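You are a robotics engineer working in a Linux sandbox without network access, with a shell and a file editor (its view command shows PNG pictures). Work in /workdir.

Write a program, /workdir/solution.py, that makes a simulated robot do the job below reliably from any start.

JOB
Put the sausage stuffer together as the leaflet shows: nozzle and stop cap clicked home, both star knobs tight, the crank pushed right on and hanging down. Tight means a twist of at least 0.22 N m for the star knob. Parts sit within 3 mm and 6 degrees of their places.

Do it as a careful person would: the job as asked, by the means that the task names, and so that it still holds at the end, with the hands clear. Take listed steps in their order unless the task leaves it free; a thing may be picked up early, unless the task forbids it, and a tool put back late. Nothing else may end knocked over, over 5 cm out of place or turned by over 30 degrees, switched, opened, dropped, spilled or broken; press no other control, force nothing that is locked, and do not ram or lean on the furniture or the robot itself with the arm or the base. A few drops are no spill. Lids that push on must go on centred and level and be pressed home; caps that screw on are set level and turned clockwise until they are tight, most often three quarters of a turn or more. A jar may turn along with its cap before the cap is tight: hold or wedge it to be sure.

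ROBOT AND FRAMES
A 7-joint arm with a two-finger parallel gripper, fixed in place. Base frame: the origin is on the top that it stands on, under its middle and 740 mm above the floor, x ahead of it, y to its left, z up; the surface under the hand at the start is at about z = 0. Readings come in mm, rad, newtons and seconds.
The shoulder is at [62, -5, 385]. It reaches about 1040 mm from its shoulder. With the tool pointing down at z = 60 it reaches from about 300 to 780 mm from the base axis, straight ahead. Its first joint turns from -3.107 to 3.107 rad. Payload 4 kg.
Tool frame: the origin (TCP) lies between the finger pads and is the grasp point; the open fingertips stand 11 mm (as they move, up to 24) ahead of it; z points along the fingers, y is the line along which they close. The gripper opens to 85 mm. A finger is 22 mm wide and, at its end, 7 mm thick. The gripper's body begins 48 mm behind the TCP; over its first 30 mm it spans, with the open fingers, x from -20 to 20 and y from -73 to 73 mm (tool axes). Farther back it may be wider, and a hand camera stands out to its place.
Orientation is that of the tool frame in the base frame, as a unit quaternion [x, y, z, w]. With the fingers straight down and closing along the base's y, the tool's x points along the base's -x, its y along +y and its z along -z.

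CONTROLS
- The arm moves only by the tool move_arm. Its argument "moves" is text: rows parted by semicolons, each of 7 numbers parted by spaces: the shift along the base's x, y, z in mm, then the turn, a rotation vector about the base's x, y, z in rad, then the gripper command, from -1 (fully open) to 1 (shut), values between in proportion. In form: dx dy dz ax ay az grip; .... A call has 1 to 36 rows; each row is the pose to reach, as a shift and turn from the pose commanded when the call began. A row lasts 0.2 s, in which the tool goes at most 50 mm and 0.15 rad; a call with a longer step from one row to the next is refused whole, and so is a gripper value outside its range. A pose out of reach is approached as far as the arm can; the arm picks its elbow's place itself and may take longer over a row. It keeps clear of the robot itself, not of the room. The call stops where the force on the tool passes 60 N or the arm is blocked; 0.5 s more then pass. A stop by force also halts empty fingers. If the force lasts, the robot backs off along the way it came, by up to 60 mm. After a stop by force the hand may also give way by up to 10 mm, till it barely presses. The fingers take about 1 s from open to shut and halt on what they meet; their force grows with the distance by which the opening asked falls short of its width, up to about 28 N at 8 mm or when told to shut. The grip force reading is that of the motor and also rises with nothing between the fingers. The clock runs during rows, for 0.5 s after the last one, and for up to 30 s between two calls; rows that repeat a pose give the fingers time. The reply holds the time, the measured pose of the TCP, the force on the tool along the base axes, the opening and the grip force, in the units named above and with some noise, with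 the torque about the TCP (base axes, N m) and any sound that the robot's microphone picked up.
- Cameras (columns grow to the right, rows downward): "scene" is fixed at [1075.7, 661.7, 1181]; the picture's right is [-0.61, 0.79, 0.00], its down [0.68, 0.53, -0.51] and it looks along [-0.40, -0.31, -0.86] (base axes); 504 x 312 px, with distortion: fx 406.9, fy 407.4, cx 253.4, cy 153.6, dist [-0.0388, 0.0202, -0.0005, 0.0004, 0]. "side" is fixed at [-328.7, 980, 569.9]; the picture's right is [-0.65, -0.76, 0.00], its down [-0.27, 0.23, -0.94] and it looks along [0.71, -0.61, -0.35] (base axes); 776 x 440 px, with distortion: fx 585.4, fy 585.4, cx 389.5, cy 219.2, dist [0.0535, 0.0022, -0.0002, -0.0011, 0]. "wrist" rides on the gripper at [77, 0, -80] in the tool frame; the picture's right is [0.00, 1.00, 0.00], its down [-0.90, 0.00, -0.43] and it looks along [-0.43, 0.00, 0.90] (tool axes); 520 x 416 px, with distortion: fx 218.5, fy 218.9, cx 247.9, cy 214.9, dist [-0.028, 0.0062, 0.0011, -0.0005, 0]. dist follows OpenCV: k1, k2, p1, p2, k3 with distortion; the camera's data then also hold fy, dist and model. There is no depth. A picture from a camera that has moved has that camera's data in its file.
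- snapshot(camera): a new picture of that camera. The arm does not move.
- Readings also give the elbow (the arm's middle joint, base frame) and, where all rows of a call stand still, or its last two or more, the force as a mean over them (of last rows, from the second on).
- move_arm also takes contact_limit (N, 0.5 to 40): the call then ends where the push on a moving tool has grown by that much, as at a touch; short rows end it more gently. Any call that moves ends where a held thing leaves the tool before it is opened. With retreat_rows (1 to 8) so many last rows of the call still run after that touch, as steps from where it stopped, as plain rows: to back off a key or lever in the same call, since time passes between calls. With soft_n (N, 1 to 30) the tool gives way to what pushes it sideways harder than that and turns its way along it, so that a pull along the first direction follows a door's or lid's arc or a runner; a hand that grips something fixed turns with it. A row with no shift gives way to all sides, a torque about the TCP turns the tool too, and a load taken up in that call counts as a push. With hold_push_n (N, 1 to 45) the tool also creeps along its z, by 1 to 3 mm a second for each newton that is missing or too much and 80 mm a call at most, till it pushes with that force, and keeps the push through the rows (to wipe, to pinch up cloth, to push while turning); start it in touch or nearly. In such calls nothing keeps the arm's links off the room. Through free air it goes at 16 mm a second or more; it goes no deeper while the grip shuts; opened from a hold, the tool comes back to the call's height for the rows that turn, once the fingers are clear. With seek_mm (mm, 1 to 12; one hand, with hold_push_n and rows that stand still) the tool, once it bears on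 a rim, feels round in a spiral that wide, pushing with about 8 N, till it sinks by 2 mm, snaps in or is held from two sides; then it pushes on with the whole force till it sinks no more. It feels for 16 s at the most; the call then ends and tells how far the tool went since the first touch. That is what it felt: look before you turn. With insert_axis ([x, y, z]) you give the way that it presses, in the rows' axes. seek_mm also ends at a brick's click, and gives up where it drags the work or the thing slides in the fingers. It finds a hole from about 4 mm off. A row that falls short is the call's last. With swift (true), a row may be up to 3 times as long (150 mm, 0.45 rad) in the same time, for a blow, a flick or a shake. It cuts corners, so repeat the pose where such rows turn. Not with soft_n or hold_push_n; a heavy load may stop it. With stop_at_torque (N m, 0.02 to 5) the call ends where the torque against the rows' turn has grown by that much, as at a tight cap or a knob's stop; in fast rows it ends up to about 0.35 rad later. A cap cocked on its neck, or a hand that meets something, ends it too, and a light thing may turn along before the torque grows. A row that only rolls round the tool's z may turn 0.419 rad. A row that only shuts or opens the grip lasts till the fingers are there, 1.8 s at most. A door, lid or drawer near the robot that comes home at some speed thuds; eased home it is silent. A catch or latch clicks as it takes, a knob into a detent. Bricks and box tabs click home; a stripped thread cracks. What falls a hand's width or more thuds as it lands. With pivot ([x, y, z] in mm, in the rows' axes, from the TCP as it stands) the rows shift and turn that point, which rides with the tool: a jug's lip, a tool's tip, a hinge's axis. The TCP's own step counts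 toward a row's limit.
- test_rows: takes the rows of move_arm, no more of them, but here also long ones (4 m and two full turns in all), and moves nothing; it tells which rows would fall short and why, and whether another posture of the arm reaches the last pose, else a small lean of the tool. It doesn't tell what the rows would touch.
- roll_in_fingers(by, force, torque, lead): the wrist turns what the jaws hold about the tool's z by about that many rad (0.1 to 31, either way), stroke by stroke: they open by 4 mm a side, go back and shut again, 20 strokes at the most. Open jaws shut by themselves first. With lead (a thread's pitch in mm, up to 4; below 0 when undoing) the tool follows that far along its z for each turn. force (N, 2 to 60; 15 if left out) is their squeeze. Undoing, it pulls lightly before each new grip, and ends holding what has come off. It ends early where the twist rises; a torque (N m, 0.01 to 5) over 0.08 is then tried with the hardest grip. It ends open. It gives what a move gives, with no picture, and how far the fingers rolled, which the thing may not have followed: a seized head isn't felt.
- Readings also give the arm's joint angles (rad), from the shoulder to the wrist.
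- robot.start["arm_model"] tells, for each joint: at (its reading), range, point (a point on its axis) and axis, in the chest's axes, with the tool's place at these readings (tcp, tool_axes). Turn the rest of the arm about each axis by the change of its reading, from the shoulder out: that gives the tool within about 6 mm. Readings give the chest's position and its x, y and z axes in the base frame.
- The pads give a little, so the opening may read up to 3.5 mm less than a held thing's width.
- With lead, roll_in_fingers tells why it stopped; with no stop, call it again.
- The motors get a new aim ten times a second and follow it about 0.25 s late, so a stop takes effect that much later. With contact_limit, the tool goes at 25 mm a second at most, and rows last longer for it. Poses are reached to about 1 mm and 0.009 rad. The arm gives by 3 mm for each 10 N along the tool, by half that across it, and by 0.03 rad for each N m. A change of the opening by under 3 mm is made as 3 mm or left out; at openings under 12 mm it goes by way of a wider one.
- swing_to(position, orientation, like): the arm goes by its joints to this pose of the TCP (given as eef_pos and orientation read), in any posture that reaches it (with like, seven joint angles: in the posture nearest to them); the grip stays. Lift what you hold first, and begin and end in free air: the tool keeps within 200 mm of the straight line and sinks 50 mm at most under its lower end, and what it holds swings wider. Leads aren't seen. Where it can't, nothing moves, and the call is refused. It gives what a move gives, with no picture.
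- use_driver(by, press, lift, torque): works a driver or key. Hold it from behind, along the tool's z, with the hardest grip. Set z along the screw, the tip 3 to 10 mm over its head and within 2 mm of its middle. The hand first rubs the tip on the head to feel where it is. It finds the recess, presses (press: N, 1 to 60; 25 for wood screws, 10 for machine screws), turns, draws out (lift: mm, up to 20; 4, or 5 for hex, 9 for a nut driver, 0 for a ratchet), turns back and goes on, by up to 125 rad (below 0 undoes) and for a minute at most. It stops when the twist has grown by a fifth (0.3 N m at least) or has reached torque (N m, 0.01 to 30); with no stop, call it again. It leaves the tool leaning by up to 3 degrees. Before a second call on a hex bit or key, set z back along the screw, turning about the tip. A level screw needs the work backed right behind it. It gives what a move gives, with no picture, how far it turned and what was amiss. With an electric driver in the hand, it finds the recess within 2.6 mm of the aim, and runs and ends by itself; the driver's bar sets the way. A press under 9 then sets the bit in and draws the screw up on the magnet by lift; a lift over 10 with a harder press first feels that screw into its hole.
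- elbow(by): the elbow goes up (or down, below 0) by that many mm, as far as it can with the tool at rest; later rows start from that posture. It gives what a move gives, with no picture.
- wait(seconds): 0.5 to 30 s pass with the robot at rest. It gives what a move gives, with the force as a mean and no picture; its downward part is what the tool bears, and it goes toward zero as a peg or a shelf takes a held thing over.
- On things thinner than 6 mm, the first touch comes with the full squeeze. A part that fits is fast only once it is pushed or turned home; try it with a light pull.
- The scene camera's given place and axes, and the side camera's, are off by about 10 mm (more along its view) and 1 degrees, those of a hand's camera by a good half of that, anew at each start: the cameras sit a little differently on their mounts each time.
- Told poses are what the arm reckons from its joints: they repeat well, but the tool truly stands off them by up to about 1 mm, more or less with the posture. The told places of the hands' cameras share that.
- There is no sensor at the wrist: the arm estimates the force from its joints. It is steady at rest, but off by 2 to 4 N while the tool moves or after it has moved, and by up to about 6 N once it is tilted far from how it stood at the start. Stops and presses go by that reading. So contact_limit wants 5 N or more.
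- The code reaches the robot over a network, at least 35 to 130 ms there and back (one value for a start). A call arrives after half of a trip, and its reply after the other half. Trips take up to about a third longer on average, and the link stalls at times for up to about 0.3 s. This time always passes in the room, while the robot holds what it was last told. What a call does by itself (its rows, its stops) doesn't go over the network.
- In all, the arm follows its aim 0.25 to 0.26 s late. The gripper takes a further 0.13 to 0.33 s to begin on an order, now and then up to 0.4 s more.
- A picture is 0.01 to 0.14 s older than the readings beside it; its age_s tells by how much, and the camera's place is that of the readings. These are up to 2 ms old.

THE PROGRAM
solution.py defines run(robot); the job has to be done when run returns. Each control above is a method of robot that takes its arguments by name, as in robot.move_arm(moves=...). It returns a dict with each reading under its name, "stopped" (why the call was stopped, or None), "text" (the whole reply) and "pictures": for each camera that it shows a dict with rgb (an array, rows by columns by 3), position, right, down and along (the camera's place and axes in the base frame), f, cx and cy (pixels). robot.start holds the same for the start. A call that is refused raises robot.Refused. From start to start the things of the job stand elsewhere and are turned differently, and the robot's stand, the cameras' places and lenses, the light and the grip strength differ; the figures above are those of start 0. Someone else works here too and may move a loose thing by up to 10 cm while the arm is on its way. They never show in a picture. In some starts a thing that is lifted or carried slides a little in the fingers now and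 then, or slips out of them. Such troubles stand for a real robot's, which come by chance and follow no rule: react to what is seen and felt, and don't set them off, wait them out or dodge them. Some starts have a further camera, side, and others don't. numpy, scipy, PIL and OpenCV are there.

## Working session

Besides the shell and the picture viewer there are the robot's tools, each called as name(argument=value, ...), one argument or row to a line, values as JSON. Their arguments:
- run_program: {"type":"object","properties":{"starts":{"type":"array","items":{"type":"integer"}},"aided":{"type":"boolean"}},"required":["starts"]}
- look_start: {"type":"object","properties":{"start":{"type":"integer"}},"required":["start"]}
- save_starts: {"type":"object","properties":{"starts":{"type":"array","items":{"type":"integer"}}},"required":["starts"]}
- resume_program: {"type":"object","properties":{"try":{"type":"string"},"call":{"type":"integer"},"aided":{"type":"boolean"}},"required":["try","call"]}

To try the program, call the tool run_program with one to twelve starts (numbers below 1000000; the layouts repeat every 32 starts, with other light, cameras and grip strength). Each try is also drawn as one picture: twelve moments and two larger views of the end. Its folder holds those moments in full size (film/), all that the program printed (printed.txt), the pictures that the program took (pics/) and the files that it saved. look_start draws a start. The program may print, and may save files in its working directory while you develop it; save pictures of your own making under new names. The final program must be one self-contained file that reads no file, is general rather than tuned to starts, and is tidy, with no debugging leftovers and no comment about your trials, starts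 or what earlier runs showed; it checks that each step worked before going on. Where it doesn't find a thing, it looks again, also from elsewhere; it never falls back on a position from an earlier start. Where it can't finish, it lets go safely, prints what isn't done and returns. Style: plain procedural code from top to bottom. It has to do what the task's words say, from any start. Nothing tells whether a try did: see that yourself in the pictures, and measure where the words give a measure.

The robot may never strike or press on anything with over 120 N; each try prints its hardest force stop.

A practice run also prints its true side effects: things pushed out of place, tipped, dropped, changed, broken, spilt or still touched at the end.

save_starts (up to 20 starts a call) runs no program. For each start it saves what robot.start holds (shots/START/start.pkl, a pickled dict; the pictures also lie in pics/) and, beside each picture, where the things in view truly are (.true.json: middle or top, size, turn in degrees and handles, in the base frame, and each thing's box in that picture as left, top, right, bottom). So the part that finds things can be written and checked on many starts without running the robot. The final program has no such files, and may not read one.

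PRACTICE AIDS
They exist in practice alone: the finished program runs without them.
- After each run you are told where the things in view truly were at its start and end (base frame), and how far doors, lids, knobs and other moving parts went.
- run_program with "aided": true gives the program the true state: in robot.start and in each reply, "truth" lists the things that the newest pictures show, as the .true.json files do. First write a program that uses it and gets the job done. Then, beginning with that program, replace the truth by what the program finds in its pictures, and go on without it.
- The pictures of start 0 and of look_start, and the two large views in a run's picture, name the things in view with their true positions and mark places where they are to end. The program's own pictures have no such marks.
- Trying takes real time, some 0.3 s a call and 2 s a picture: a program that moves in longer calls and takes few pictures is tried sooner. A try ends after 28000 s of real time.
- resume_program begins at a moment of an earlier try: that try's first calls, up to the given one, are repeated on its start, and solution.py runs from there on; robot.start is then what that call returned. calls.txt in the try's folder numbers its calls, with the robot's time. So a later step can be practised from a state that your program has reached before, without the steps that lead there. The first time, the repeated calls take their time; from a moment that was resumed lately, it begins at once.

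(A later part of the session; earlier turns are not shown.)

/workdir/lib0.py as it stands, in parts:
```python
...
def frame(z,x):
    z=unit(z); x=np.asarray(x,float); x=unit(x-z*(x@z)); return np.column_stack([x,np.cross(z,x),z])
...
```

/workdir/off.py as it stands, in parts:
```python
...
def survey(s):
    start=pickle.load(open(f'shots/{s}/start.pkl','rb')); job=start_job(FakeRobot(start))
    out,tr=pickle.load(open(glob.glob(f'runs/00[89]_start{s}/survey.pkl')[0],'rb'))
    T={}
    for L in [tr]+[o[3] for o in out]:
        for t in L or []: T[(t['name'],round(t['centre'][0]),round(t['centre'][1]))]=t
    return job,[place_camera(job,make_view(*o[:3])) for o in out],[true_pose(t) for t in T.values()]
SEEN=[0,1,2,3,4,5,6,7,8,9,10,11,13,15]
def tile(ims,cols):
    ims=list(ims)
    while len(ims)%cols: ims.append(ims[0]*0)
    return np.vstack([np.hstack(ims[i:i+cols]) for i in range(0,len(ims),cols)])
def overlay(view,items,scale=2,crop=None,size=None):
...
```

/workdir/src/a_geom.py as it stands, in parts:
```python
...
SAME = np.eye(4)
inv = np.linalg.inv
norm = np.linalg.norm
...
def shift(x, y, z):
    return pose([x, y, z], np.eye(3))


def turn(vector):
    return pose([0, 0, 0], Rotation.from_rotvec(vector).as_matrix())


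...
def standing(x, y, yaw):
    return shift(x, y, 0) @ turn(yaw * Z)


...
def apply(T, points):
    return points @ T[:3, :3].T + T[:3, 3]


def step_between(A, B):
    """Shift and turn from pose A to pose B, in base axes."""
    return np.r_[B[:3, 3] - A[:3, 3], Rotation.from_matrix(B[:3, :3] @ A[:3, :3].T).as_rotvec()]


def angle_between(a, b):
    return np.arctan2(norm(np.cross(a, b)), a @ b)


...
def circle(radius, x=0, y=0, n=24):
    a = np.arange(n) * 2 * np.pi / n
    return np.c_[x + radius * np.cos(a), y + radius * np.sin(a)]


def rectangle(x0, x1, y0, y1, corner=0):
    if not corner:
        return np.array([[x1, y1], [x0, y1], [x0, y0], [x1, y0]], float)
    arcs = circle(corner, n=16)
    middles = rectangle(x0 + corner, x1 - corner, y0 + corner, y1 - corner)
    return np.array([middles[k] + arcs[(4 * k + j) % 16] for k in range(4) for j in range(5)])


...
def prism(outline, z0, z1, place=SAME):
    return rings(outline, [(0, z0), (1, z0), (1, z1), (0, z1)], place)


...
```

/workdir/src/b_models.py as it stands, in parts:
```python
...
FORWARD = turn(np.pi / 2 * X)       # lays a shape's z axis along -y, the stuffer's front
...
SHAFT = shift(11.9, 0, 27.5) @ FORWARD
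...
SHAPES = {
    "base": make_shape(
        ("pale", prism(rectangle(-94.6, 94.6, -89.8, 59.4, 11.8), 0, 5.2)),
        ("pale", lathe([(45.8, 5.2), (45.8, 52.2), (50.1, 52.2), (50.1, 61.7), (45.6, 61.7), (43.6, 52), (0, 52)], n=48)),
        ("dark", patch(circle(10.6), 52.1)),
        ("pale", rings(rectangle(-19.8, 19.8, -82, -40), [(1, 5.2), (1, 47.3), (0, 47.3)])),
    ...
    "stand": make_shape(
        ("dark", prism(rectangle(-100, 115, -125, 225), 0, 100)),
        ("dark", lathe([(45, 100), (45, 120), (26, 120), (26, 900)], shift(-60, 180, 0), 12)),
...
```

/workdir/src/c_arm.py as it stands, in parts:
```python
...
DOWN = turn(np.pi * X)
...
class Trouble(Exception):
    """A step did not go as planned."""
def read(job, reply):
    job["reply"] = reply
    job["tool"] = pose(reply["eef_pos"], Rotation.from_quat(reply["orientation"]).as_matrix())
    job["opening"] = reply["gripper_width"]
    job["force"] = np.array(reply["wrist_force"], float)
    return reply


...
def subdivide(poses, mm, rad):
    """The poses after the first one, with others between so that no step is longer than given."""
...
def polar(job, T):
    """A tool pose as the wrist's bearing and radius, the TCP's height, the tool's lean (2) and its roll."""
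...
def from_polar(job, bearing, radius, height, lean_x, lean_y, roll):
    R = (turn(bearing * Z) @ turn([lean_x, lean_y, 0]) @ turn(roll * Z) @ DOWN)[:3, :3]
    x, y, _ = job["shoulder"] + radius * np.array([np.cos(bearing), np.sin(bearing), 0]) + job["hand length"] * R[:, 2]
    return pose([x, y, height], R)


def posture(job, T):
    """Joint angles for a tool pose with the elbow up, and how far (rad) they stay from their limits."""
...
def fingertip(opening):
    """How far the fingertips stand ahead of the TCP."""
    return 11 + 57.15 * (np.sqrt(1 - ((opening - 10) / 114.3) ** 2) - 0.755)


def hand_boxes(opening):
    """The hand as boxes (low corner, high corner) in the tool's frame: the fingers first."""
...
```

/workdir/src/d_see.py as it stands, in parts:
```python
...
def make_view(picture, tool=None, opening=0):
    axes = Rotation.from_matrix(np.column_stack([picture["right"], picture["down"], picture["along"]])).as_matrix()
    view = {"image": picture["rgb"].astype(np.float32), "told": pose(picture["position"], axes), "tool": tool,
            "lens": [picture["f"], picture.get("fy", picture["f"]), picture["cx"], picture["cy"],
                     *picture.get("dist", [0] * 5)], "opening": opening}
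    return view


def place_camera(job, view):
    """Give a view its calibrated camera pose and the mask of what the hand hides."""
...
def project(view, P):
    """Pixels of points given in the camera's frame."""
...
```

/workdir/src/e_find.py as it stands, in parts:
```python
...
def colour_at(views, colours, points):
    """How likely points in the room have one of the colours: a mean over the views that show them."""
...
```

```bash
cd /workdir && cat > src/f_plan.py <<'E'


# ---------------------------------------------------------------------------
# Room for the hand, and ways through it
# ---------------------------------------------------------------------------

WORKSPACE = np.array([[-640, -560, 0], [700, 340, 900]])     # about the base; a wall stands behind the leaflet
ALLOWANCE = np.array([1, 1, 2, 2, 2] * 2 + [3, 5, 5, 5, 5, 8])     # mm kept free round each of the hand's boxes


def shape_of(name):
    return SHAPES[name.split()[0]]


def raised(T, by):
    return shift(0, 0, by) @ T


def backed(T, by):
    return T @ shift(0, 0, -by)


def obstacles(job, *leave_out):
    points = np.concatenate([apply(T, shape_of(name)["skin"]) for name, T in job["things"].items() if name not in leave_out])
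    cells, cell_of = np.unique((points / 20).round(), axis=0, return_inverse=True)
    return {"points": points, "cells": cells * 20, "cell of": cell_of.ravel(), "tree": cKDTree(points)}


def box_gaps(boxes, P):
    return (norm(np.maximum(np.maximum(boxes[:, 0] - P[:, None], P[:, None] - boxes[:, 1]), 0), axis=2) - ALLOWANCE).min(1)


def slack(job, room, T, opening, load=None):
    """Spare room (mm, 30 at most) round the hand and forearm at pose T, and round the points that they carry."""
    boxes, spare = hand_boxes(opening), [30]
    corners = apply(inv(job["things"]["base"]) @ T, np.where(np.indices((2, 2, 2)).reshape(3, 8, 1).T, *boxes.transpose(1, 0, 2)))
    spare.append((np.minimum(corners - WORKSPACE[0], WORKSPACE[1] - corners).min(2) - ALLOWANCE).min())
    cells = apply(inv(T), room["cells"])
    near = np.flatnonzero((np.abs(cells - [20, 0, -165]) < [125, 125, 245]).all(1))
    gaps = np.full(len(cells), 99.0)
    gaps[near] = box_gaps(boxes, cells[near])
    close = (gaps < min(gaps.min() + 25, 48))[room["cell of"]]
    spare.append(box_gaps(boxes, apply(inv(T), room["points"][close])).min(initial=30))
    q = posture(job, T)[0]
    elbow = job["shoulder"] + job["upper arm"] * (turn(q[0] * Z) @ turn(q[1] * Y))[:3, 2]
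    forearm = np.linspace(elbow, backed(T, job["hand length"])[:3, 3], 8)
    spare.append(room["tree"].query(forearm, distance_upper_bound=100)[0].min() - 60)
    if load is not None:
        points = apply(T, load)
        spare += [room["tree"].query(points, distance_upper_bound=30)[0].min() - 1, points[:, 2].min() - job["bench"] + 1]
    return min(spare)


def strain(job, room, poses, opening):
    """A cost for working at the poses: it grows near joint limits and obstacles, and is endless beyond them."""
    postures = [posture(job, T) for T in poses]
    margin = min(margin for _, margin in postures)
    if margin < 0.12 or np.abs(np.diff([q for q, _ in postures], axis=0)[:, 6]).max(initial=0) > 4:
        return np.inf
    spare = 30
    for T in poses:
        spare = min(spare, slack(job, room, T, opening))
        if spare < 0:
            return np.inf
    lean = angle_between(poses[0][:3, 2], -Z)
    return (lean ** 2 + 8 * max(0, 0.5 - margin) ** 2 + 1.5 / (2 + spare) + max(0, 0.2 - abs(postures[0][0][5]))
            + 0.02 * postures[0][0][6] ** 2)


def carried_points(job):
    if job["held"]:
        return apply(job["in hand"], shape_of(job["held"])["skin"][::3])


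def route(job, B):
    """Legs from the present pose to pose B: up, across (turning about the arm's first axis), and down."""
    A, room, load = job["aim"], obstacles(job, job["held"]), carried_points(job)

    def clear(poses, needed):
        fine = subdivide(poses, 15, 0.1)
        postures = [posture(job, T) for T in [poses[0], *fine]]
        return (min(margin for _, margin in postures) > min(0.1, postures[0][1] - 0.02)
                and np.abs(np.diff([q[6] for q, _ in postures])).max() < 4
                and all(slack(job, room, T, job["opening"], load) > needed for T in fine))

    def lifted(T, height):
        place = polar(job, raised(T, height - T[2, 3]))
        rise = backed(from_polar(job, *place), job["hand length"])[2, 3] - job["shoulder"][2]
        limit = np.sqrt(max(0, (0.97 * (job["upper arm"] + job["forearm"])) ** 2 - rise ** 2))
        place[1] = min(place[1], limit + max(0, 60 - (height - T[2, 3])))
        return place

    ends = [slack(job, room, T, job["opening"], load) for T in (A, B)]
    for height in max(A[2, 3], B[2, 3]) + np.arange(0, 361, 30):
        a, b = lifted(A, height), lifted(B, height)
        up, down = [A, from_polar(job, *a)], [from_polar(job, *b), B]
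        if clear(up, min(4, ends[0] - 1)) and clear(down, min(4, ends[1] - 1)):
            for extra in 2 * np.pi * np.array([0, 1, -1])[:, None] * np.eye(6)[5]:
                across = [from_polar(job, *place) for place in np.linspace(a, b + extra, 13)]
                if clear(across, 18 if norm(step_between(A, B) * [1, 1, 1, 200, 200, 200]) > 40 else min(ends) - 1):
                    return [leg[1:] for leg in (up, across, down) if not np.allclose(leg[0], leg[-1], atol=1e-4)]
    raise Trouble("no clear way for the hand")


# ---------------------------------------------------------------------------
# Grasps. Every part goes home along its own -z.
# ---------------------------------------------------------------------------

def pinch(width, point, depth, yaw, tilt):
    """The tool's pose with the fingertips so deep beyond a point; tilt > 0 leans it to the camera's side."""
    return shift(*point) @ turn(yaw * Z) @ turn(np.radians(tilt) * Y) @ DOWN @ shift(0, 0, depth - fingertip(width))


def low_pinch(width, y, yaw, tilt):
    """The tool's pose with the fingers' lowest corner just over the bench, at y."""
    return pinch(width, (0, y, 1.8), 0, yaw, tilt) @ shift(-11 * np.sign(tilt), 0, 0)


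QUARTER = np.pi / 2
TILTS = (0, -12, 12, -24, -36, -48)

# For each part: its place on the base, the way (mm) from first touch to there, its number of like turns,
# grasps to fit it with and further ones to move it with, each as (width, tool pose as it lies, extra cost).
PARTS = {
    "nozzle": {"place": shift(0, -82, 26.5) @ FORWARD, "way": 26, "turns": 24,
               "fit": [(20.2, pinch(20.2, (0, -39, 26), 12, yaw, tilt), 0)
                       for yaw in (-QUARTER, QUARTER) for tilt in (0, -12, 12, -24, -36)]},
    "pin": {"place": shift(11.8, -69.9, 47.3), "way": 34, "turns": 24,
            "fit": [(14.6, low_pinch(14.6, 0.26 * abs(tilt) - 21.5, -QUARTER * np.sign(tilt), tilt), 0)
                    for tilt in (-45, -55, 15)],
            "move": [(14.6, low_pinch(14.6, (0.26 * abs(tilt) - 21.5) * (1 - end) / 2 + (2 - 0.26 * abs(tilt)) * (1 + end) / 2,
                                      end * QUARTER * np.sign(tilt), tilt), 0)
                     for end in (-1, 1) for tilt in (1, -1, -20, -35, -50)]},
    "barrel": {"place": shift(0, 0, 52), "way": 10, "turns": 24,
               "fit": [(7, pinch(7, (42.3, 0, 92), 16, yaw, tilt), abs(tilt) / 30)
                       for yaw in (-QUARTER, QUARTER) for tilt in (0, -12, 12, -24)]},
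    "piston": {"place": shift(0, 0, 52), "way": 100, "turns": 24,
               "fit": [(13.6, pinch(13.6, (0, 0, 150), 14, 0, tilt), 0) for tilt in TILTS]},
    "bridge": {"place": shift(0, 0, 152), "way": 78, "turns": 1,
               "fit": [(44, pinch(44, (2, 0, 32), 12, yaw, tilt), 0) for yaw in (-QUARTER, QUARTER) for tilt in TILTS[:5]],
               "move": [(32, pinch(32, (-10, 0, 32), 12, yaw, tilt), 0.3) for yaw in (0, np.pi) for tilt in TILTS]},
    "knob": {"place": shift(66.1, 0, 159.7), "way": 13, "turns": 6,
             "fit": [(32.6, pinch(32.6, (0, 0, 23), 5.5, QUARTER, 0), 0)],
             "move": [(32.6, pinch(32.6, (0, 0, 23), 7, QUARTER, tilt), 0) for tilt in TILTS]},
    "cap": {"place": shift(0, 0, 218.4), "way": 11, "turns": 24,
            "fit": [(26, pinch(26, (0, 0, 18), 9, 0, tilt), abs(tilt) / 30) for tilt in TILTS[:5]]},
    "crank": {"place": shift(0, 0, 152) @ SHAFT @ shift(0, 0, 49.1), "way": 20.5, "turns": 1,
              "fit": [(22.2, low_pinch(22.2, 11 - 0.2 * abs(tilt), QUARTER * np.sign(tilt), tilt), 0)
                      for tilt in (-45, -55, -30, -15, 1, 15)],
              "move": [(22, pinch(22, (0, -65, 42), 12, yaw, tilt), 0.3)
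                       for yaw in np.arange(12) * np.pi / 6 for tilt in TILTS]},
}


def part_of(name):
    return PARTS[name.split()[0]]


def lying(name):
    return LYING.get(name.split()[0], SAME)


def like_turns(name):
    n = part_of(name)["turns"]
    return [turn(2 * np.pi * k / n * Z) for k in range(n)]


def best_pick(job, room, name, P, width, G):
    """The easiest way to take a part at pose P with grasp G: (cost, the like pose of the part, opening)."""
    best = (np.inf, P, width)
    for S in like_turns(name):
        T = P @ S @ G
        if angle_between(T[:3, 2], -Z) ** 2 < min(best[0], 1.2):
            for spare, extra in ((22, 0), (9, 0.5)):
                cost = extra + strain(job, room, [T, backed(T, 35), backed(T, 70), raised(T, 50)], width + spare)
                best = min(best, (cost, P @ S, width + spare), key=lambda option: option[0])
                if cost < np.inf:
                    break
    return best


def home_of(job, name):
    return job["things"]["base"] @ turn(np.pi * Z * (name == "knob 2")) @ part_of(name)["place"]


def best_fitting(job, room, name, width, G):
    """The easiest way to bring a part home with grasp G: (cost, the part's pose there)."""
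    best, way = (np.inf, None), part_of(name)["way"]
    for S in [turn(k * np.pi / 12 * Z) for k in range(24)] if part_of(name)["turns"] > 1 else [SAME]:
        Q = home_of(job, name) @ S
        T = backed(Q, -8 * (name == "pin")) @ G
        if angle_between(T[:3, 2], -Z) ** 2 < best[0]:
            cost = strain(job, room, [T, backed(Q, -way / 2) @ G, backed(Q, -way - 12) @ G, backed(T, 60)], width + 9)
            best = min(best, (cost, Q), key=lambda option: option[0])
    return best


def grasps_of(name, *uses):
    return [(width, inv(lying(name)) @ G, extra) for use in uses for width, G, extra in part_of(name).get(use, [])]


def plan_fitting(job, name):
    """The best plan to take a part from where it lies and fit it, or None."""
    room, plans = obstacles(job, name), []
    for width, G, extra in grasps_of(name, "fit"):
        cost, P, opening = best_pick(job, room, name, job["things"][name], width, G)
        if cost < np.inf:
            more, Q = best_fitting(job, room, name, width, G)
            plans.append({"cost": cost + more + extra, "from": P, "to": Q, "grasp": G, "width": width, "opening": opening})
    return min((plan for plan in plans if plan["cost"] < np.inf), key=lambda plan: plan["cost"], default=None)
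E
cat >> off.py <<'E'
def world(s):
    C=pickle.load(open('calib.pkl','rb')); job,views,TT=survey(s); job['mount'],B=C[s]; job['bench']=B[2,3]
    job['things']={'base':B,'stand':SAME}; k=0
    for n,T in TT:
        if n=='knob': k+=1; n='knob %d'%k
        job['things'][n]=T
    for v in views: place_camera(job,v)
    return job,views
ORDER=['nozzle','pin','barrel','piston','bridge','knob 1','knob 2','cap','crank']
def lean(T): return np.degrees(angle_between(T[:3,2],-Z))
E
cat > t2.py <<'E'
from off import *
for s in SEEN:
    job,views=world(s); line='%2d'%s; t=time.time()
    for n in ORDER:
        p=plan_fitting(job,n); room=obstacles(job,n)
        way=min(room['tree'].query(apply(backed(home_of(job,n),-d),shape_of(n)['skin'][shape_of(n)['skin'][:,2]>30]))[0].min() for d in (0,20,38)) if n=='nozzle' else None
        if p: line+=' | %s %.1f %d>%d'%(n[:3],p['cost'],lean(p['from']@p['grasp']),lean(p['to']@p['grasp']))
        else:
            line+=' | %s -- (%s %s)'%(n[:3],'%.1f'%min(best_pick(job,room,n,job['things'][n],w,G)[0] for w,G,e in grasps_of(n,'fit','move')),'%.1f'%min(best_fitting(job,room,n,w,G)[0] for w,G,e in grasps_of(n,'fit')))
        if way is not None: line+=' way %.0f'%way
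        job['things'][n]=home_of(job,n)
    print(line,'t%.0f'%(time.time()-t))
E
python3 t2.py
```

```text
Traceback (most recent call last):
  File "/workdir/t2.py", line 5, in <module>
    p=plan_fitting(job,n); room=obstacles(job,n)
  File "<string>", line 835, in plan_fitting
  File "<string>", line 804, in best_pick
  File "<string>", line 691, in strain
  File "<string>", line 665, in slack
ValueError: operands could not be broadcast together with shapes (1,8,3) (16,3) (16,3) 
```

```bash
cd /workdir && python3 - <<'E'
s=open('src/f_plan.py').read()
s=s.replace('''np.where(np.indices((2, 2, 2)).reshape(3, 8, 1).T, *boxes.transpose(1, 0, 2)))''','''np.where(CORNERS, boxes[:, 0], boxes[:, 1]))''')
s=s.replace('''

def shape_of(''','''CORNERS = np.array(list(np.ndindex(2, 2, 2)))[:, None]


def shape_of(''')
open('src/f_plan.py','w').write(s)
E
python3 t2.py
```

```text
 0 | noz 0.3 0>0 way 26 | pin -- (inf 0.6) | bar 0.1 0>0 | pis 0.2 12>12 | bri 0.4 12>12 | kno 0.4 0>0 | kno 0.2 0>0 | cap 1.4 23>24 | cra -- (0.4 1.1) t5
 1 | noz 1.0 24>23 way 9 | pin 3.5 15>75 | bar 0.6 0>0 | pis 0.1 0>0 | bri 0.3 0>0 | kno 0.1 0>0 | kno 0.2 0>0 | cap 0.2 0>0 | cra -- (0.1 0.8) t4
 2 | noz 0.7 12>11 way 26 | pin 3.2 14>75 | bar 0.8 0>0 | pis 0.1 0>0 | bri 0.3 0>0 | kno 0.1 0>0 | kno -- (0.1 0.1) | cap 0.6 0>0 | cra 2.7 45>45 t5
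 3 | noz 0.2 0>0 way 26 | pin 2.9 15>74 | bar 0.1 0>0 | pis 0.2 12>11 | bri 0.3 0>0 | kno -- (0.2 0.1) | kno -- (0.1 0.1) | cap 0.2 0>0 | cra -- (0.2 0.8) t5
 4 | noz 0.3 0>0 way 26 | pin -- (inf 0.8) | bar 0.1 0>0 | pis 0.2 12>11 | bri 0.4 0>0 | kno 0.2 0>0 | kno 0.8 0>0 | cap 0.7 12>11 | cra -- (0.4 0.6) t5
 5 | noz -- (0.1 inf) way 0 | pin -- (inf 0.6) | bar 0.1 0>0 | pis 1.0 36>36 | bri 0.3 0>0 | kno 1.2 0>0 | kno -- (1.1 0.1) | cap 0.7 12>12 | cra -- (0.2 0.6) t7
 6 | noz 0.4 12>12 way 26 | pin -- (1.4 0.6) | bar -- (inf 0.0) | pis 0.3 12>11 | bri 0.4 12>12 | kno 0.3 0>0 | kno 0.3 0>0 | cap 0.8 12>11 | cra -- (0.2 0.6) t7
 7 | noz 0.2 0>0 way 26 | pin -- (1.1 0.6) | bar 0.4 0>0 | pis 0.4 12>11 | bri 0.3 0>0 | kno 0.1 0>0 | kno -- (0.1 0.3) | cap 0.2 0>0 | cra -- (0.1 0.6) t7
 8 | noz -- (0.3 inf) way 0 | pin -- (0.3 inf) | bar 0.1 0>0 | pis 0.2 12>12 | bri -- (0.3 0.2) | kno 0.2 0>0 | kno 0.2 0>0 | cap 0.2 0>0 | cra -- (0.5 1.2) t7
 9 | noz 0.7 12>19 way 2 | pin -- (inf 0.8) | bar 0.3 0>0 | pis 0.7 12>12 | bri 0.4 0>0 | kno 0.2 0>0 | kno -- (0.5 0.1) | cap 0.8 12>12 | cra 2.6 45>45 t6
10 | noz 1.2 24>24 way 13 | pin 2.8 15>74 | bar 0.3 0>0 | pis 0.5 12>11 | bri -- (0.2 0.2) | kno 0.1 0>0 | kno 0.3 0>0 | cap 0.2 0>0 | cra -- (0.1 0.7) t6
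11 | noz 0.3 0>0 way 26 | pin -- (inf 0.6) | bar 0.1 0>0 | pis 0.2 12>12 | bri -- (inf 0.2) | kno 0.8 0>0 | kno -- (0.6 0.1) | cap 0.4 0>0 | cra -- (0.1 0.8) t9
13 | noz -- (0.6 inf) way 8 | pin -- (inf 0.8) | bar 0.1 0>0 | pis 0.1 0>0 | bri 0.3 0>0 | kno 0.1 0>0 | kno -- (0.4 0.1) | cap 0.3 0>0 | cra -- (0.3 1.2) t7
15 | noz 1.2 23>23 way 26 | pin -- (0.3 0.8) | bar 0.2 0>0 | pis 0.2 12>11 | bri 0.3 0>0 | kno 0.2 0>0 | kno -- (0.3 0.1) | cap 0.2 0>0 | cra -- (0.2 1.2) t8
```

```bash
cd /workdir && cat >> off.py <<'E'
def plan_view(job,extra=(),sc=0.5):
    B=inv(job['things']['base']); im=np.full((int(760*sc),int(1360*sc),3),255,np.uint8)
    def px(P): P=apply(B,P); return np.c_[(P[:,0]+680)*sc,(420-P[:,1])*sc].astype(int)
    for k,(n,T) in enumerate(job['things'].items()):
        col={'pin':(0,0,255),'bridge':(0,0,200),'knob':(0,0,0),'cap':(90,0,90),'crank':(0,140,0),'nozzle':(255,120,0),'rest':(0,170,220),'block':(0,170,220),'barrel':(200,60,60),'piston':(180,180,0)}.get(n.split()[0],(150,150,150))
        for u in px(apply(T,shape_of(n)['skin'])): cv2.circle(im,tuple(map(int,u)),1,col,-1)
    for P in extra:
        for u in px(P): cv2.circle(im,tuple(map(int,u)),0,(255,0,255),-1)
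    c=tuple(map(int,px(job['shoulder'][None])[0]))
    for r in (300,715): cv2.circle(im,c,int(r*sc),(0,200,0),1)
    return im
E
cat > t2.py <<'E'
from off import *
ims=[]
for s in SEEN:
    job,views=world(s); im=plan_view(job,[apply(backed(home_of(job,'nozzle'),-d),SHAPES['nozzle']['points']) for d in (0,38)],0.45); cv2.putText(im,str(s),(300,20),0,.7,(0,0,0),2); ims.append(im)
cv2.imwrite('v/a.png',tile(ims,3))
E
python3 t2.py
```

```text
(no output)
```

View /workdir/v/a.png

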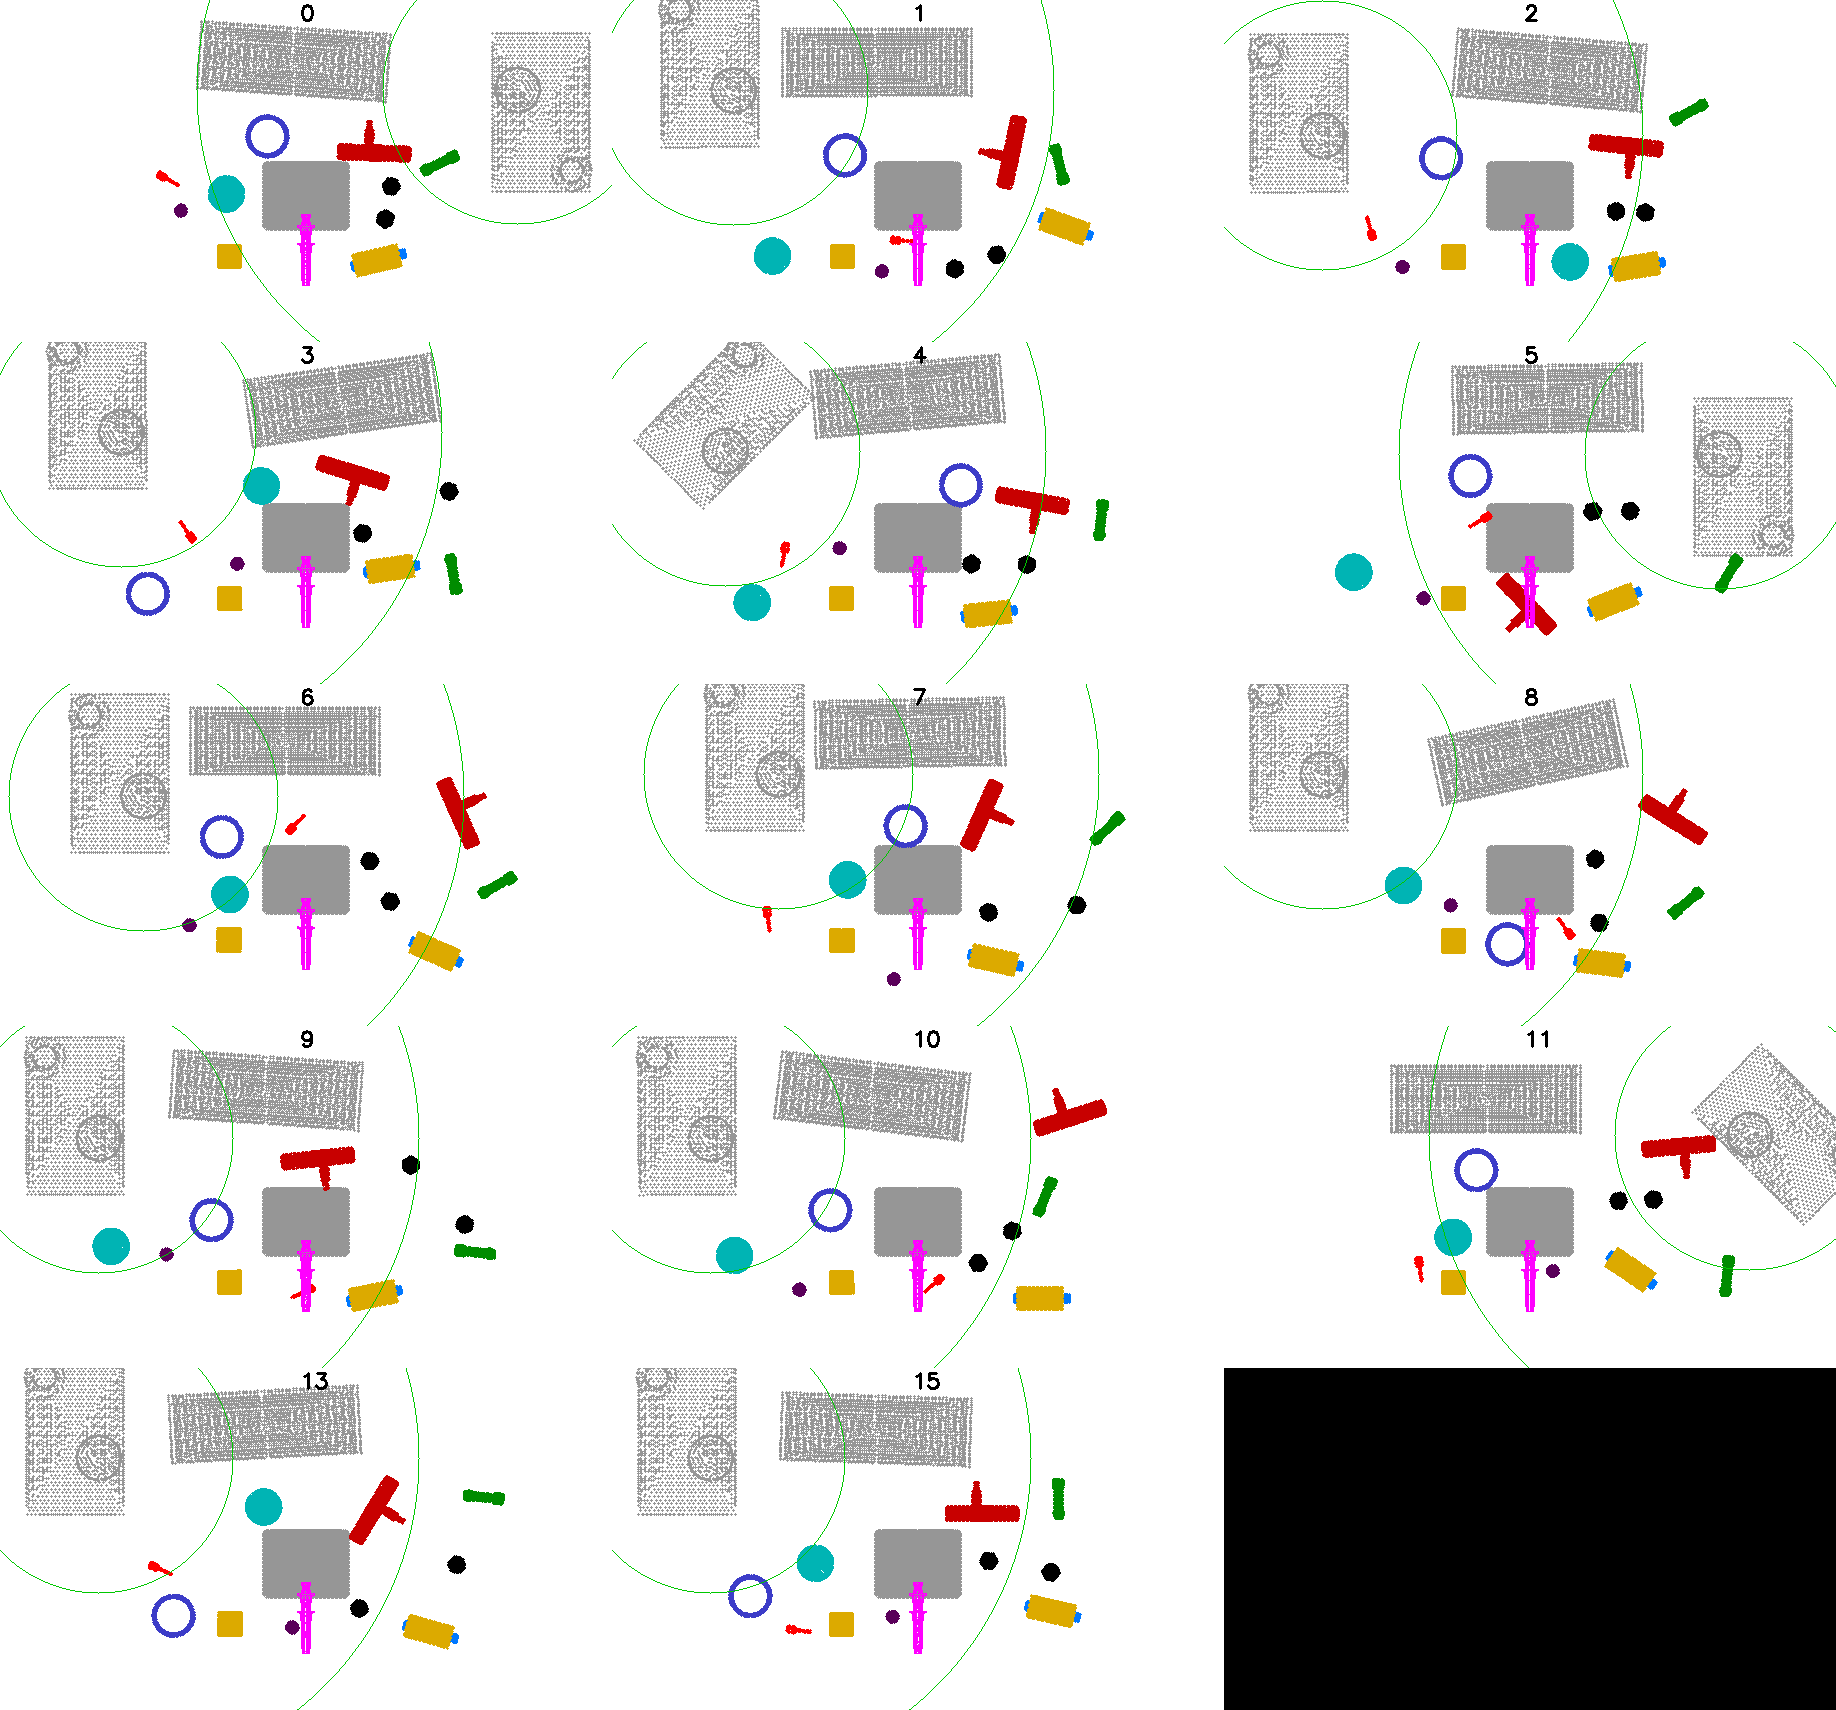

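```bash
cd /workdir && cat > t2.py <<'E'
from off import *
ims=[]
job,views=world(5); print([t for t in job['robot'].start['truth'] if t['name']=='locking pin'] if 'truth' in job['robot'].start else [t for t in json.load(open('shots/5/pics/000_scene.true.json'))['things'] if 'pin' in t['name']])
for k in (0,3,4,7): ims.append(overlay(views[k],[('pin',job['things']['pin'])],size=420))
for s in (5,11):
    job,views=world(s); P=job['robot'].start['pictures']
    for v in (views[2],place_camera(job,make_view(P['side']))): ims.append(overlay(v,[('crank' if s==5 else 'bridge',job['things']['crank' if s==5 else 'bridge']),('stand',SAME)],scale=2.1,crop=[*(project(v,apply(inv(v['camera']),np.array([[80.,-60,60]])))[0]-100),200,200]))
cv2.imwrite('v/a.png',tile(ims,4))
E
python3 t2.py
```

```text
[{'name': 'locking pin', 'centre': [592.0, 148.0, 9.0], 'size': [15.0, 15.0, 53.0], 'yaw': -59.0, 'tilt': 76, 'foot_top_z': [-5.0, 23.0], 'box': [186, 192, 195, 209]}, {'name': 'pin block', 'centre': [650.0, 320.0, 20.0], 'size': [50.0, 50.0, 40.0], 'yaw': 180.0, 'tilt': 0, 'foot_top_z': [0.0, 40.0], 'box': [200, 225, 232, 259]}]
```

View /workdir/v/a.png

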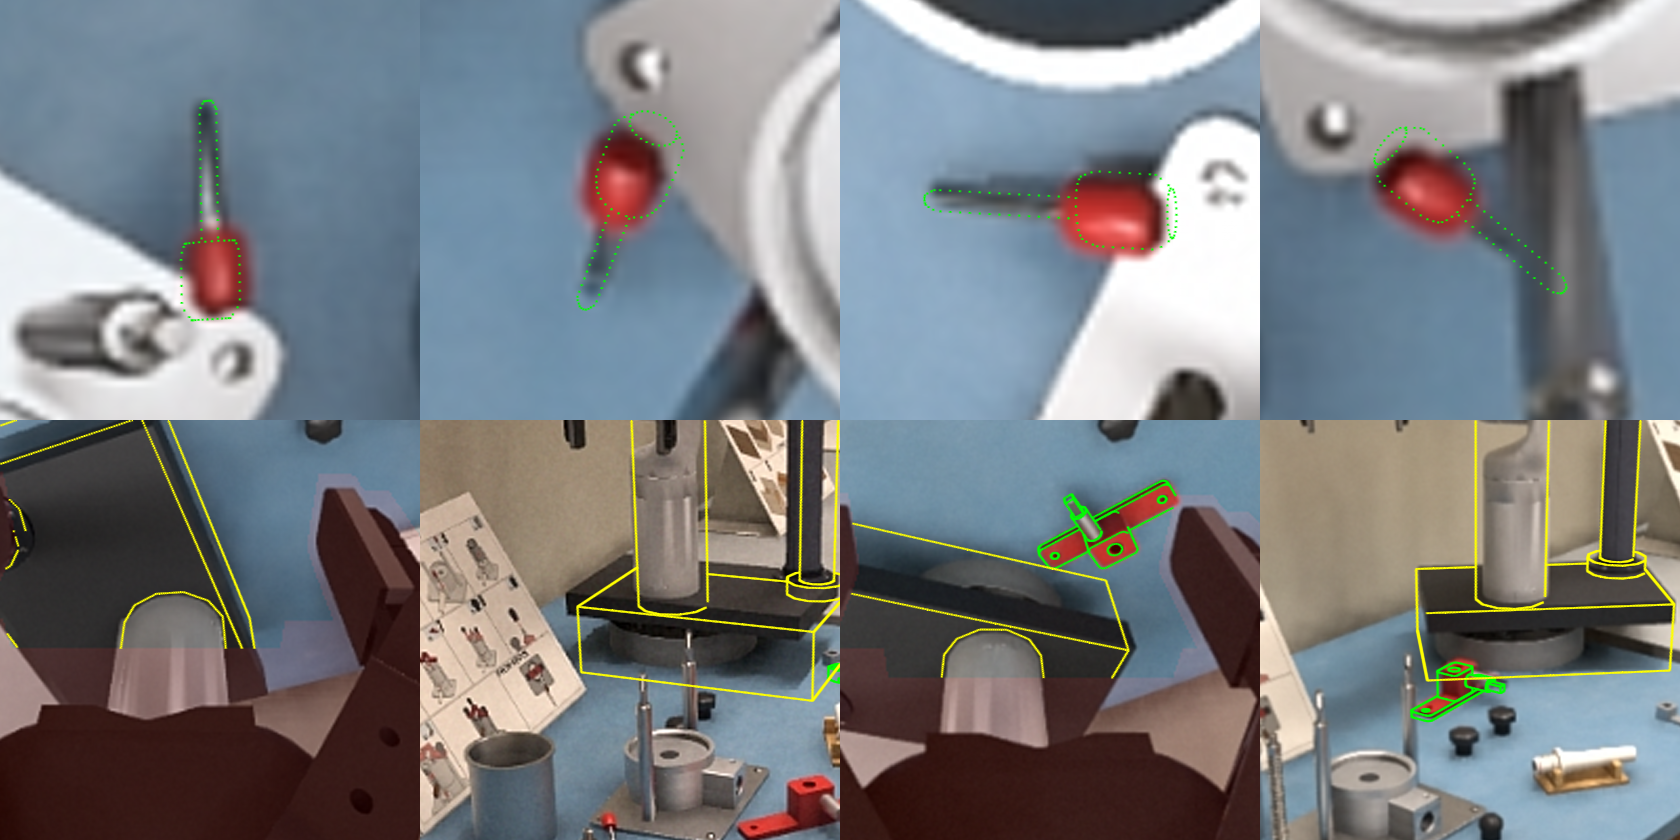

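```bash
cd /workdir
python3 - <<'E'
s=open('src/b_models.py').read()
s=s.replace('''("dark", prism(rectangle(-100, 115, -125, 225), 0, 100)),''','''("dark", prism(circle(112), 0, 68)),
        ("dark", prism(rectangle(-100, 115, -125, 225), 68, 100)),''')
open('src/b_models.py','w').write(s)
s=open('src/f_plan.py').read()
a=s.index('def low_pinch'); b=s.index('def part_of')
s=s[:a]+'''def low_pinch(width, y, yaw, tilt):
    """The tool's pose for a low thing at y: the fingers' lowest corner stays just over the bench."""
    side = 1 if tilt > 0 else -1
    corner = side * np.interp(abs(tilt), [0, 15, 30, 45, 60], [11, 9, 3.5, 0, -3])
    point = apply(standing(0, y, yaw), np.array([corner, 0, 1.8]))
    return pinch(width, point, 0, yaw, tilt) @ shift(-11 * side, 0, 0)


QUARTER = np.pi / 2
TILTS = (0, -12, 12, -24, 24, -36, 36, -48)

# For each part: its place on the base, the way (mm) from first touch to there, its number of like turns,
# grasps to fit it with and further ones to move it with, each as (width, tool pose as it lies, extra cost).
PARTS = {
    "nozzle": {"place": shift(0, -82, 26.5) @ FORWARD, "way": 26, "turns": 24,
               "fit": [(20.2, pinch(20.2, (0, -39, 26), 12, yaw, tilt), 0)
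                       for yaw in (-QUARTER, QUARTER) for tilt in (0, -12, 12, -24, -36)]},
    "pin": {"place": shift(11.8, -69.9, 47.3), "way": 34, "turns": 24,
            "fit": [(14.6, low_pinch(14.6, -10, QUARTER, tilt), 0) for tilt in (-45, -55)],
            "move": [(14.6 + 12 * abs(skew), low_pinch(14.6, -9.3, yaw + skew, tilt), 2 * abs(skew))
                     for yaw in (-QUARTER, QUARTER) for skew in (0, -0.3, 0.3, -0.6, 0.6) for tilt in (0, 15, -15, -30, -45)]
            + [(53, low_pinch(53, 7.5, yaw, tilt), 1) for yaw in (0, np.pi) for tilt in (0, 15, -15, -30, -40)]},
    "barrel": {"place": shift(0, 0, 52), "way": 10, "turns": 24,
               "fit": [(7, pinch(7, (42.3, 0, 92), 16, yaw, tilt), abs(tilt) / 30)
                       for yaw in (-QUARTER, QUARTER) for tilt in TILTS[:5]]},
    "piston": {"place": shift(0, 0, 52), "way": 100, "turns": 24,
               "fit": [(13.6, pinch(13.6, (0, 0, 150), 14, 0, tilt), 0) for tilt in TILTS]},
    "bridge": {"place": shift(0, 0, 152), "way": 78, "turns": 1,
               "fit": [(44, pinch(44, (2, 0, 32), 12, yaw, tilt), 0) for yaw in (-QUARTER, QUARTER) for tilt in TILTS[:7]],
               "move": [(32, pinch(32, (-10, 0, 32), 12, yaw, tilt), 0.3) for yaw in (0, np.pi) for tilt in TILTS]},
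    "knob": {"place": shift(66.1, 0, 159.7), "way": 13, "turns": 6,
             "fit": [(32.6, pinch(32.6, (0, 0, 23), 5.5, QUARTER, 0), 0)],
             "move": [(32.6, pinch(32.6, (0, 0, 23), 7, QUARTER, tilt), 0) for tilt in TILTS]},
    "cap": {"place": shift(0, 0, 218.4), "way": 11, "turns": 24,
            "fit": [(26, pinch(26, (0, 0, 18), 9, 0, tilt), abs(tilt) / 30) for tilt in TILTS[:3]],
            "move": [(26, pinch(26, (0, 0, 18), 8, 0, tilt), 0) for tilt in TILTS]},
    "crank": {"place": shift(0, 0, 152) @ SHAFT @ shift(0, 0, 49.1), "way": 20.5, "turns": 1,
              "fit": [(22.2, low_pinch(22.2, 0, -QUARTER, tilt), 0) for tilt in (-45, -55, -35)],
              "move": [(22, pinch(22, (0, -65, 42), 12, yaw, tilt), 0.3) for yaw in np.arange(12) * np.pi / 6 for tilt in TILTS]
              + [(22.2, low_pinch(22.2, 0, yaw, tilt), 0) for yaw in (-QUARTER, QUARTER) for tilt in (0, 15, -15, -30)]},
}


'''+s[b:]
s+='''

def in_nozzle_lane(job, points):
    x, y, _ = apply(inv(job["things"]["base"]), points).T
    return (np.abs(x) < 48) & (y < -85) & (y > -235)


def free_spots(job, room):
    """A few places on the bare bench within easy reach, the best first."""
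    base = job["things"]["base"]
    grid = apply(base, np.mgrid[-400:401:20, -220:141:20, 0:1].reshape(3, -1).T.astype(float))
    taken = np.concatenate([room["cells"][room["cells"][:, 2] < 250], grid[in_nozzle_lane(job, grid)]])
    free = cKDTree(taken[:, :2]).query(grid[:, :2])[0]
    bare = np.min([colour_at(job["survey"], "bench", grid[None] + [*side, 0])[0] for side in circle(45, n=4)], 0) > 0.3
    worth = np.minimum(free, 130) - 0.4 * np.maximum(0, np.abs(norm((grid - job["shoulder"])[:, :2], axis=1) - 490) - 70)
    worth[(free < 45) | ~bare] = -np.inf
    while worth.max() > -np.inf:
        spot = grid[worth.argmax()]
        yield spot
        worth[norm(grid - spot, axis=1) < 70] = -np.inf


def plan_moving(job, name):
    """The best plan to put a part at a free place from which it can be fitted, or None."""
    room, picks, plans = obstacles(job, name), [], []
    for width, G, extra in grasps_of(name, "fit", "move"):
        cost, P, opening = best_pick(job, room, name, job["things"][name], width, G)
        if cost < np.inf:
            picks.append({"cost": cost + extra, "from": P, "grasp": G, "width": width, "opening": opening})
    picks = sorted(picks, key=lambda pick: pick["cost"])[:4]
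    skin = apply(lying(name), shape_of(name)["skin"][::5])
    middle = (skin.min(0) + skin.max(0)) / 2 * [1, 1, 0]
    for count, spot in enumerate(free_spots(job, room) if picks else []):
        for yaw in np.arange(12) * np.pi / 6:
            level = shift(*spot) @ turn(yaw * Z) @ shift(*-middle)
            points, Q = apply(level, skin), level @ lying(name)
            if room["tree"].query(points)[0].min() < 25 or in_nozzle_lane(job, points).any():
                continue
            again = min(extra + best_pick(job, room, name, Q, width, G)[0] for width, G, extra in grasps_of(name, "fit")[:3])
            for pick in picks if again < np.inf else []:
                T = Q @ pick["grasp"]
                cost = strain(job, room, [T, backed(T, 70), raised(T, 50)], pick["width"] + 22)
                if cost < np.inf:
                    plans.append({**pick, "cost": pick["cost"] + cost + again, "to": Q})
        if plans and count >= 2:
            break
    return min(plans, key=lambda plan: plan["cost"], default=None)
'''
open('src/f_plan.py','w').write(s)
E
cat > t2.py <<'E'
from off import *
for s in map(int,sys.argv[1:]):
    job,views=world(s); job['survey']=views; line='%2d'%s; t=time.time()
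    def mv(n):
        p=plan_moving(job,n)
        if not p: return ' MOVE FAILS'
        job['things'][n]=p['to']; return ' mv(%.1f %d w%d)'%(p['cost'],lean(p['from']@p['grasp']),p['width'])
    for n in ORDER[1:]:
        if in_nozzle_lane(job,apply(job['things'][n],shape_of(n)['skin'])).any(): line+=' clear '+n+mv(n)
    for n in ORDER:
        p=plan_fitting(job,n); line+=' | '+n[:3]
        if not p: line+=mv(n); p=plan_fitting(job,n)
        line+=' %.1f %d>%d'%(p['cost'],lean(p['from']@p['grasp']),lean(p['to']@p['grasp'])) if p else ' NONE'
        job['things'][n]=home_of(job,n)
    print(line,'t%.0f'%(time.time()-t))
E
export OMP_NUM_THREADS=1 OPENBLAS_NUM_THREADS=1; python3 t2.py 0 1 2 3 4 5 6 > /tmp/a & python3 t2.py 7 8 9 10 11 13 15 > /tmp/b; wait; cat /tmp/a /tmp/b
```

```text
 0 | noz 0.3 0>0 | pin mv(3.6 29 w14) 2.3 45>44 | bar 0.1 0>0 | pis 0.2 12>12 | bri 0.4 12>12 | kno 0.4 0>0 | kno 0.2 0>0 | cap mv(0.9 23 w26) 0.2 0>0 | cra mv(1.7 24 w22) NONE t18
 1 clear pin mv(2.7 0 w14) | noz 0.8 24>23 | pin 2.3 45>45 | bar 0.6 0>0 | pis 0.1 0>0 | bri 0.3 0>0 | kno 0.1 0>0 | kno 0.2 0>0 | cap 0.2 0>0 | cra mv(1.5 12 w22) NONE t10
 2 | noz 0.7 12>11 | pin mv(3.3 14 w18) 2.4 45>45 | bar 0.8 0>0 | pis 0.1 0>0 | bri 0.3 0>0 | kno 0.1 0>0 | kno mv(0.4 12 w32) 0.2 0>0 | cap 0.6 0>0 | cra 2.7 45>45 t19
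 3 | noz 0.2 0>0 | pin mv(2.1 15 w14) 2.2 45>44 | bar 0.1 0>0 | pis 0.2 12>11 | bri 0.3 0>0 | kno mv(0.4 12 w32) 0.1 0>0 | kno mv(0.4 12 w32) 0.1 0>0 | cap 0.2 0>0 | cra mv(1.9 24 w22) 2.7 55>34 t17
 4 | noz 0.3 0>0 | pin mv(2.9 15 w14) 2.2 45>44 | bar 0.1 0>0 | pis 0.2 12>11 | bri 0.4 0>0 | kno 0.2 0>0 | kno 0.8 0>0 | cap 0.7 12>11 | cra mv(2.0 36 w22) 2.2 55>34 t12
 5 clear bridge mv(0.2 0 w44) | noz 0.3 0>0 | pin MOVE FAILS NONE | bar 0.1 0>0 | pis 1.0 36>36 | bri 0.3 0>0 | kno 1.2 0>0 | kno mv(0.9 24 w32) 0.1 0>0 | cap 0.7 12>12 | cra mv(1.4 12 w22) NONE t15
 6 | noz 0.4 12>12 | pin mv(2.3 15 w14) 2.0 45>45 | bar 1.7 24>23 | pis 0.3 12>11 | bri 0.4 12>12 | kno 0.3 0>0 | kno 0.3 0>0 | cap 0.8 12>11 | cra mv(1.6 24 w22) 2.9 35>54 t10
 7 clear cap mv(0.3 0 w26) | noz 0.2 0>0 | pin mv(2.0 14 w14) 2.1 45>45 | bar 0.4 0>0 | pis 0.4 12>11 | bri 0.3 0>0 | kno 0.1 0>0 | kno mv(0.3 12 w32) 0.3 0>0 | cap 0.2 0>0 | cra mv(1.4 12 w22) 2.5 45>45 t19
 8 clear barrel mv(0.1 0 w7) | noz 0.4 12>11 | pin mv(2.5 0 w14) 2.9 45>45 | bar 0.1 0>0 | pis 0.2 12>12 | bri mv(1.0 24 w32) 0.3 0>0 | kno 0.2 0>0 | kno 0.2 0>0 | cap 0.2 0>0 | cra mv(2.9 36 w22) NONE t23
 9 clear pin mv(2.0 0 w14) | noz 0.4 12>11 | pin 2.1 45>44 | bar 0.3 0>0 | pis 0.5 24>24 | bri 0.4 0>0 | kno 0.2 0>0 | kno mv(1.1 36 w32) 0.1 0>0 | cap 0.8 12>12 | cra 2.6 45>45 t12
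10 clear pin mv(1.8 0 w14) | noz 1.1 24>24 | pin 2.1 45>44 | bar 0.3 0>0 | pis 0.5 24>24 | bri mv(1.0 24 w32) 0.3 0>0 | kno 0.1 0>0 | kno 0.3 0>0 | cap 0.2 0>0 | cra mv(1.3 11 w22) 2.3 55>34 t13
11 clear cap mv(0.4 0 w26) | noz 0.3 0>0 | pin mv(3.2 14 w53) 2.1 45>45 | bar 0.1 0>0 | pis 0.2 12>12 | bri mv(1.5 36 w32) 0.3 0>0 | kno 0.8 0>0 | kno mv(0.6 24 w32) 0.1 0>0 | cap 0.2 0>0 | cra mv(1.3 12 w22) 2.2 55>34 t25
13 clear cap mv(0.3 0 w26) | noz 1.2 23>24 | pin mv(4.6 0 w53) 2.9 45>44 | bar 0.1 0>0 | pis 0.1 0>0 | bri 0.3 0>0 | kno 0.1 0>0 | kno mv(0.9 23 w32) 0.1 0>0 | cap 0.2 0>0 | cra mv(1.9 24 w22) NONE t27
15 clear cap mv(0.3 0 w26) | noz 1.2 23>23 | pin mv(2.1 0 w14) 2.3 45>45 | bar 0.2 0>0 | pis 0.2 12>11 | bri 0.3 0>0 | kno 0.2 0>0 | kno mv(0.8 24 w32) 0.1 0>0 | cap 0.2 0>0 | cra mv(1.8 24 w22) NONE t24
```

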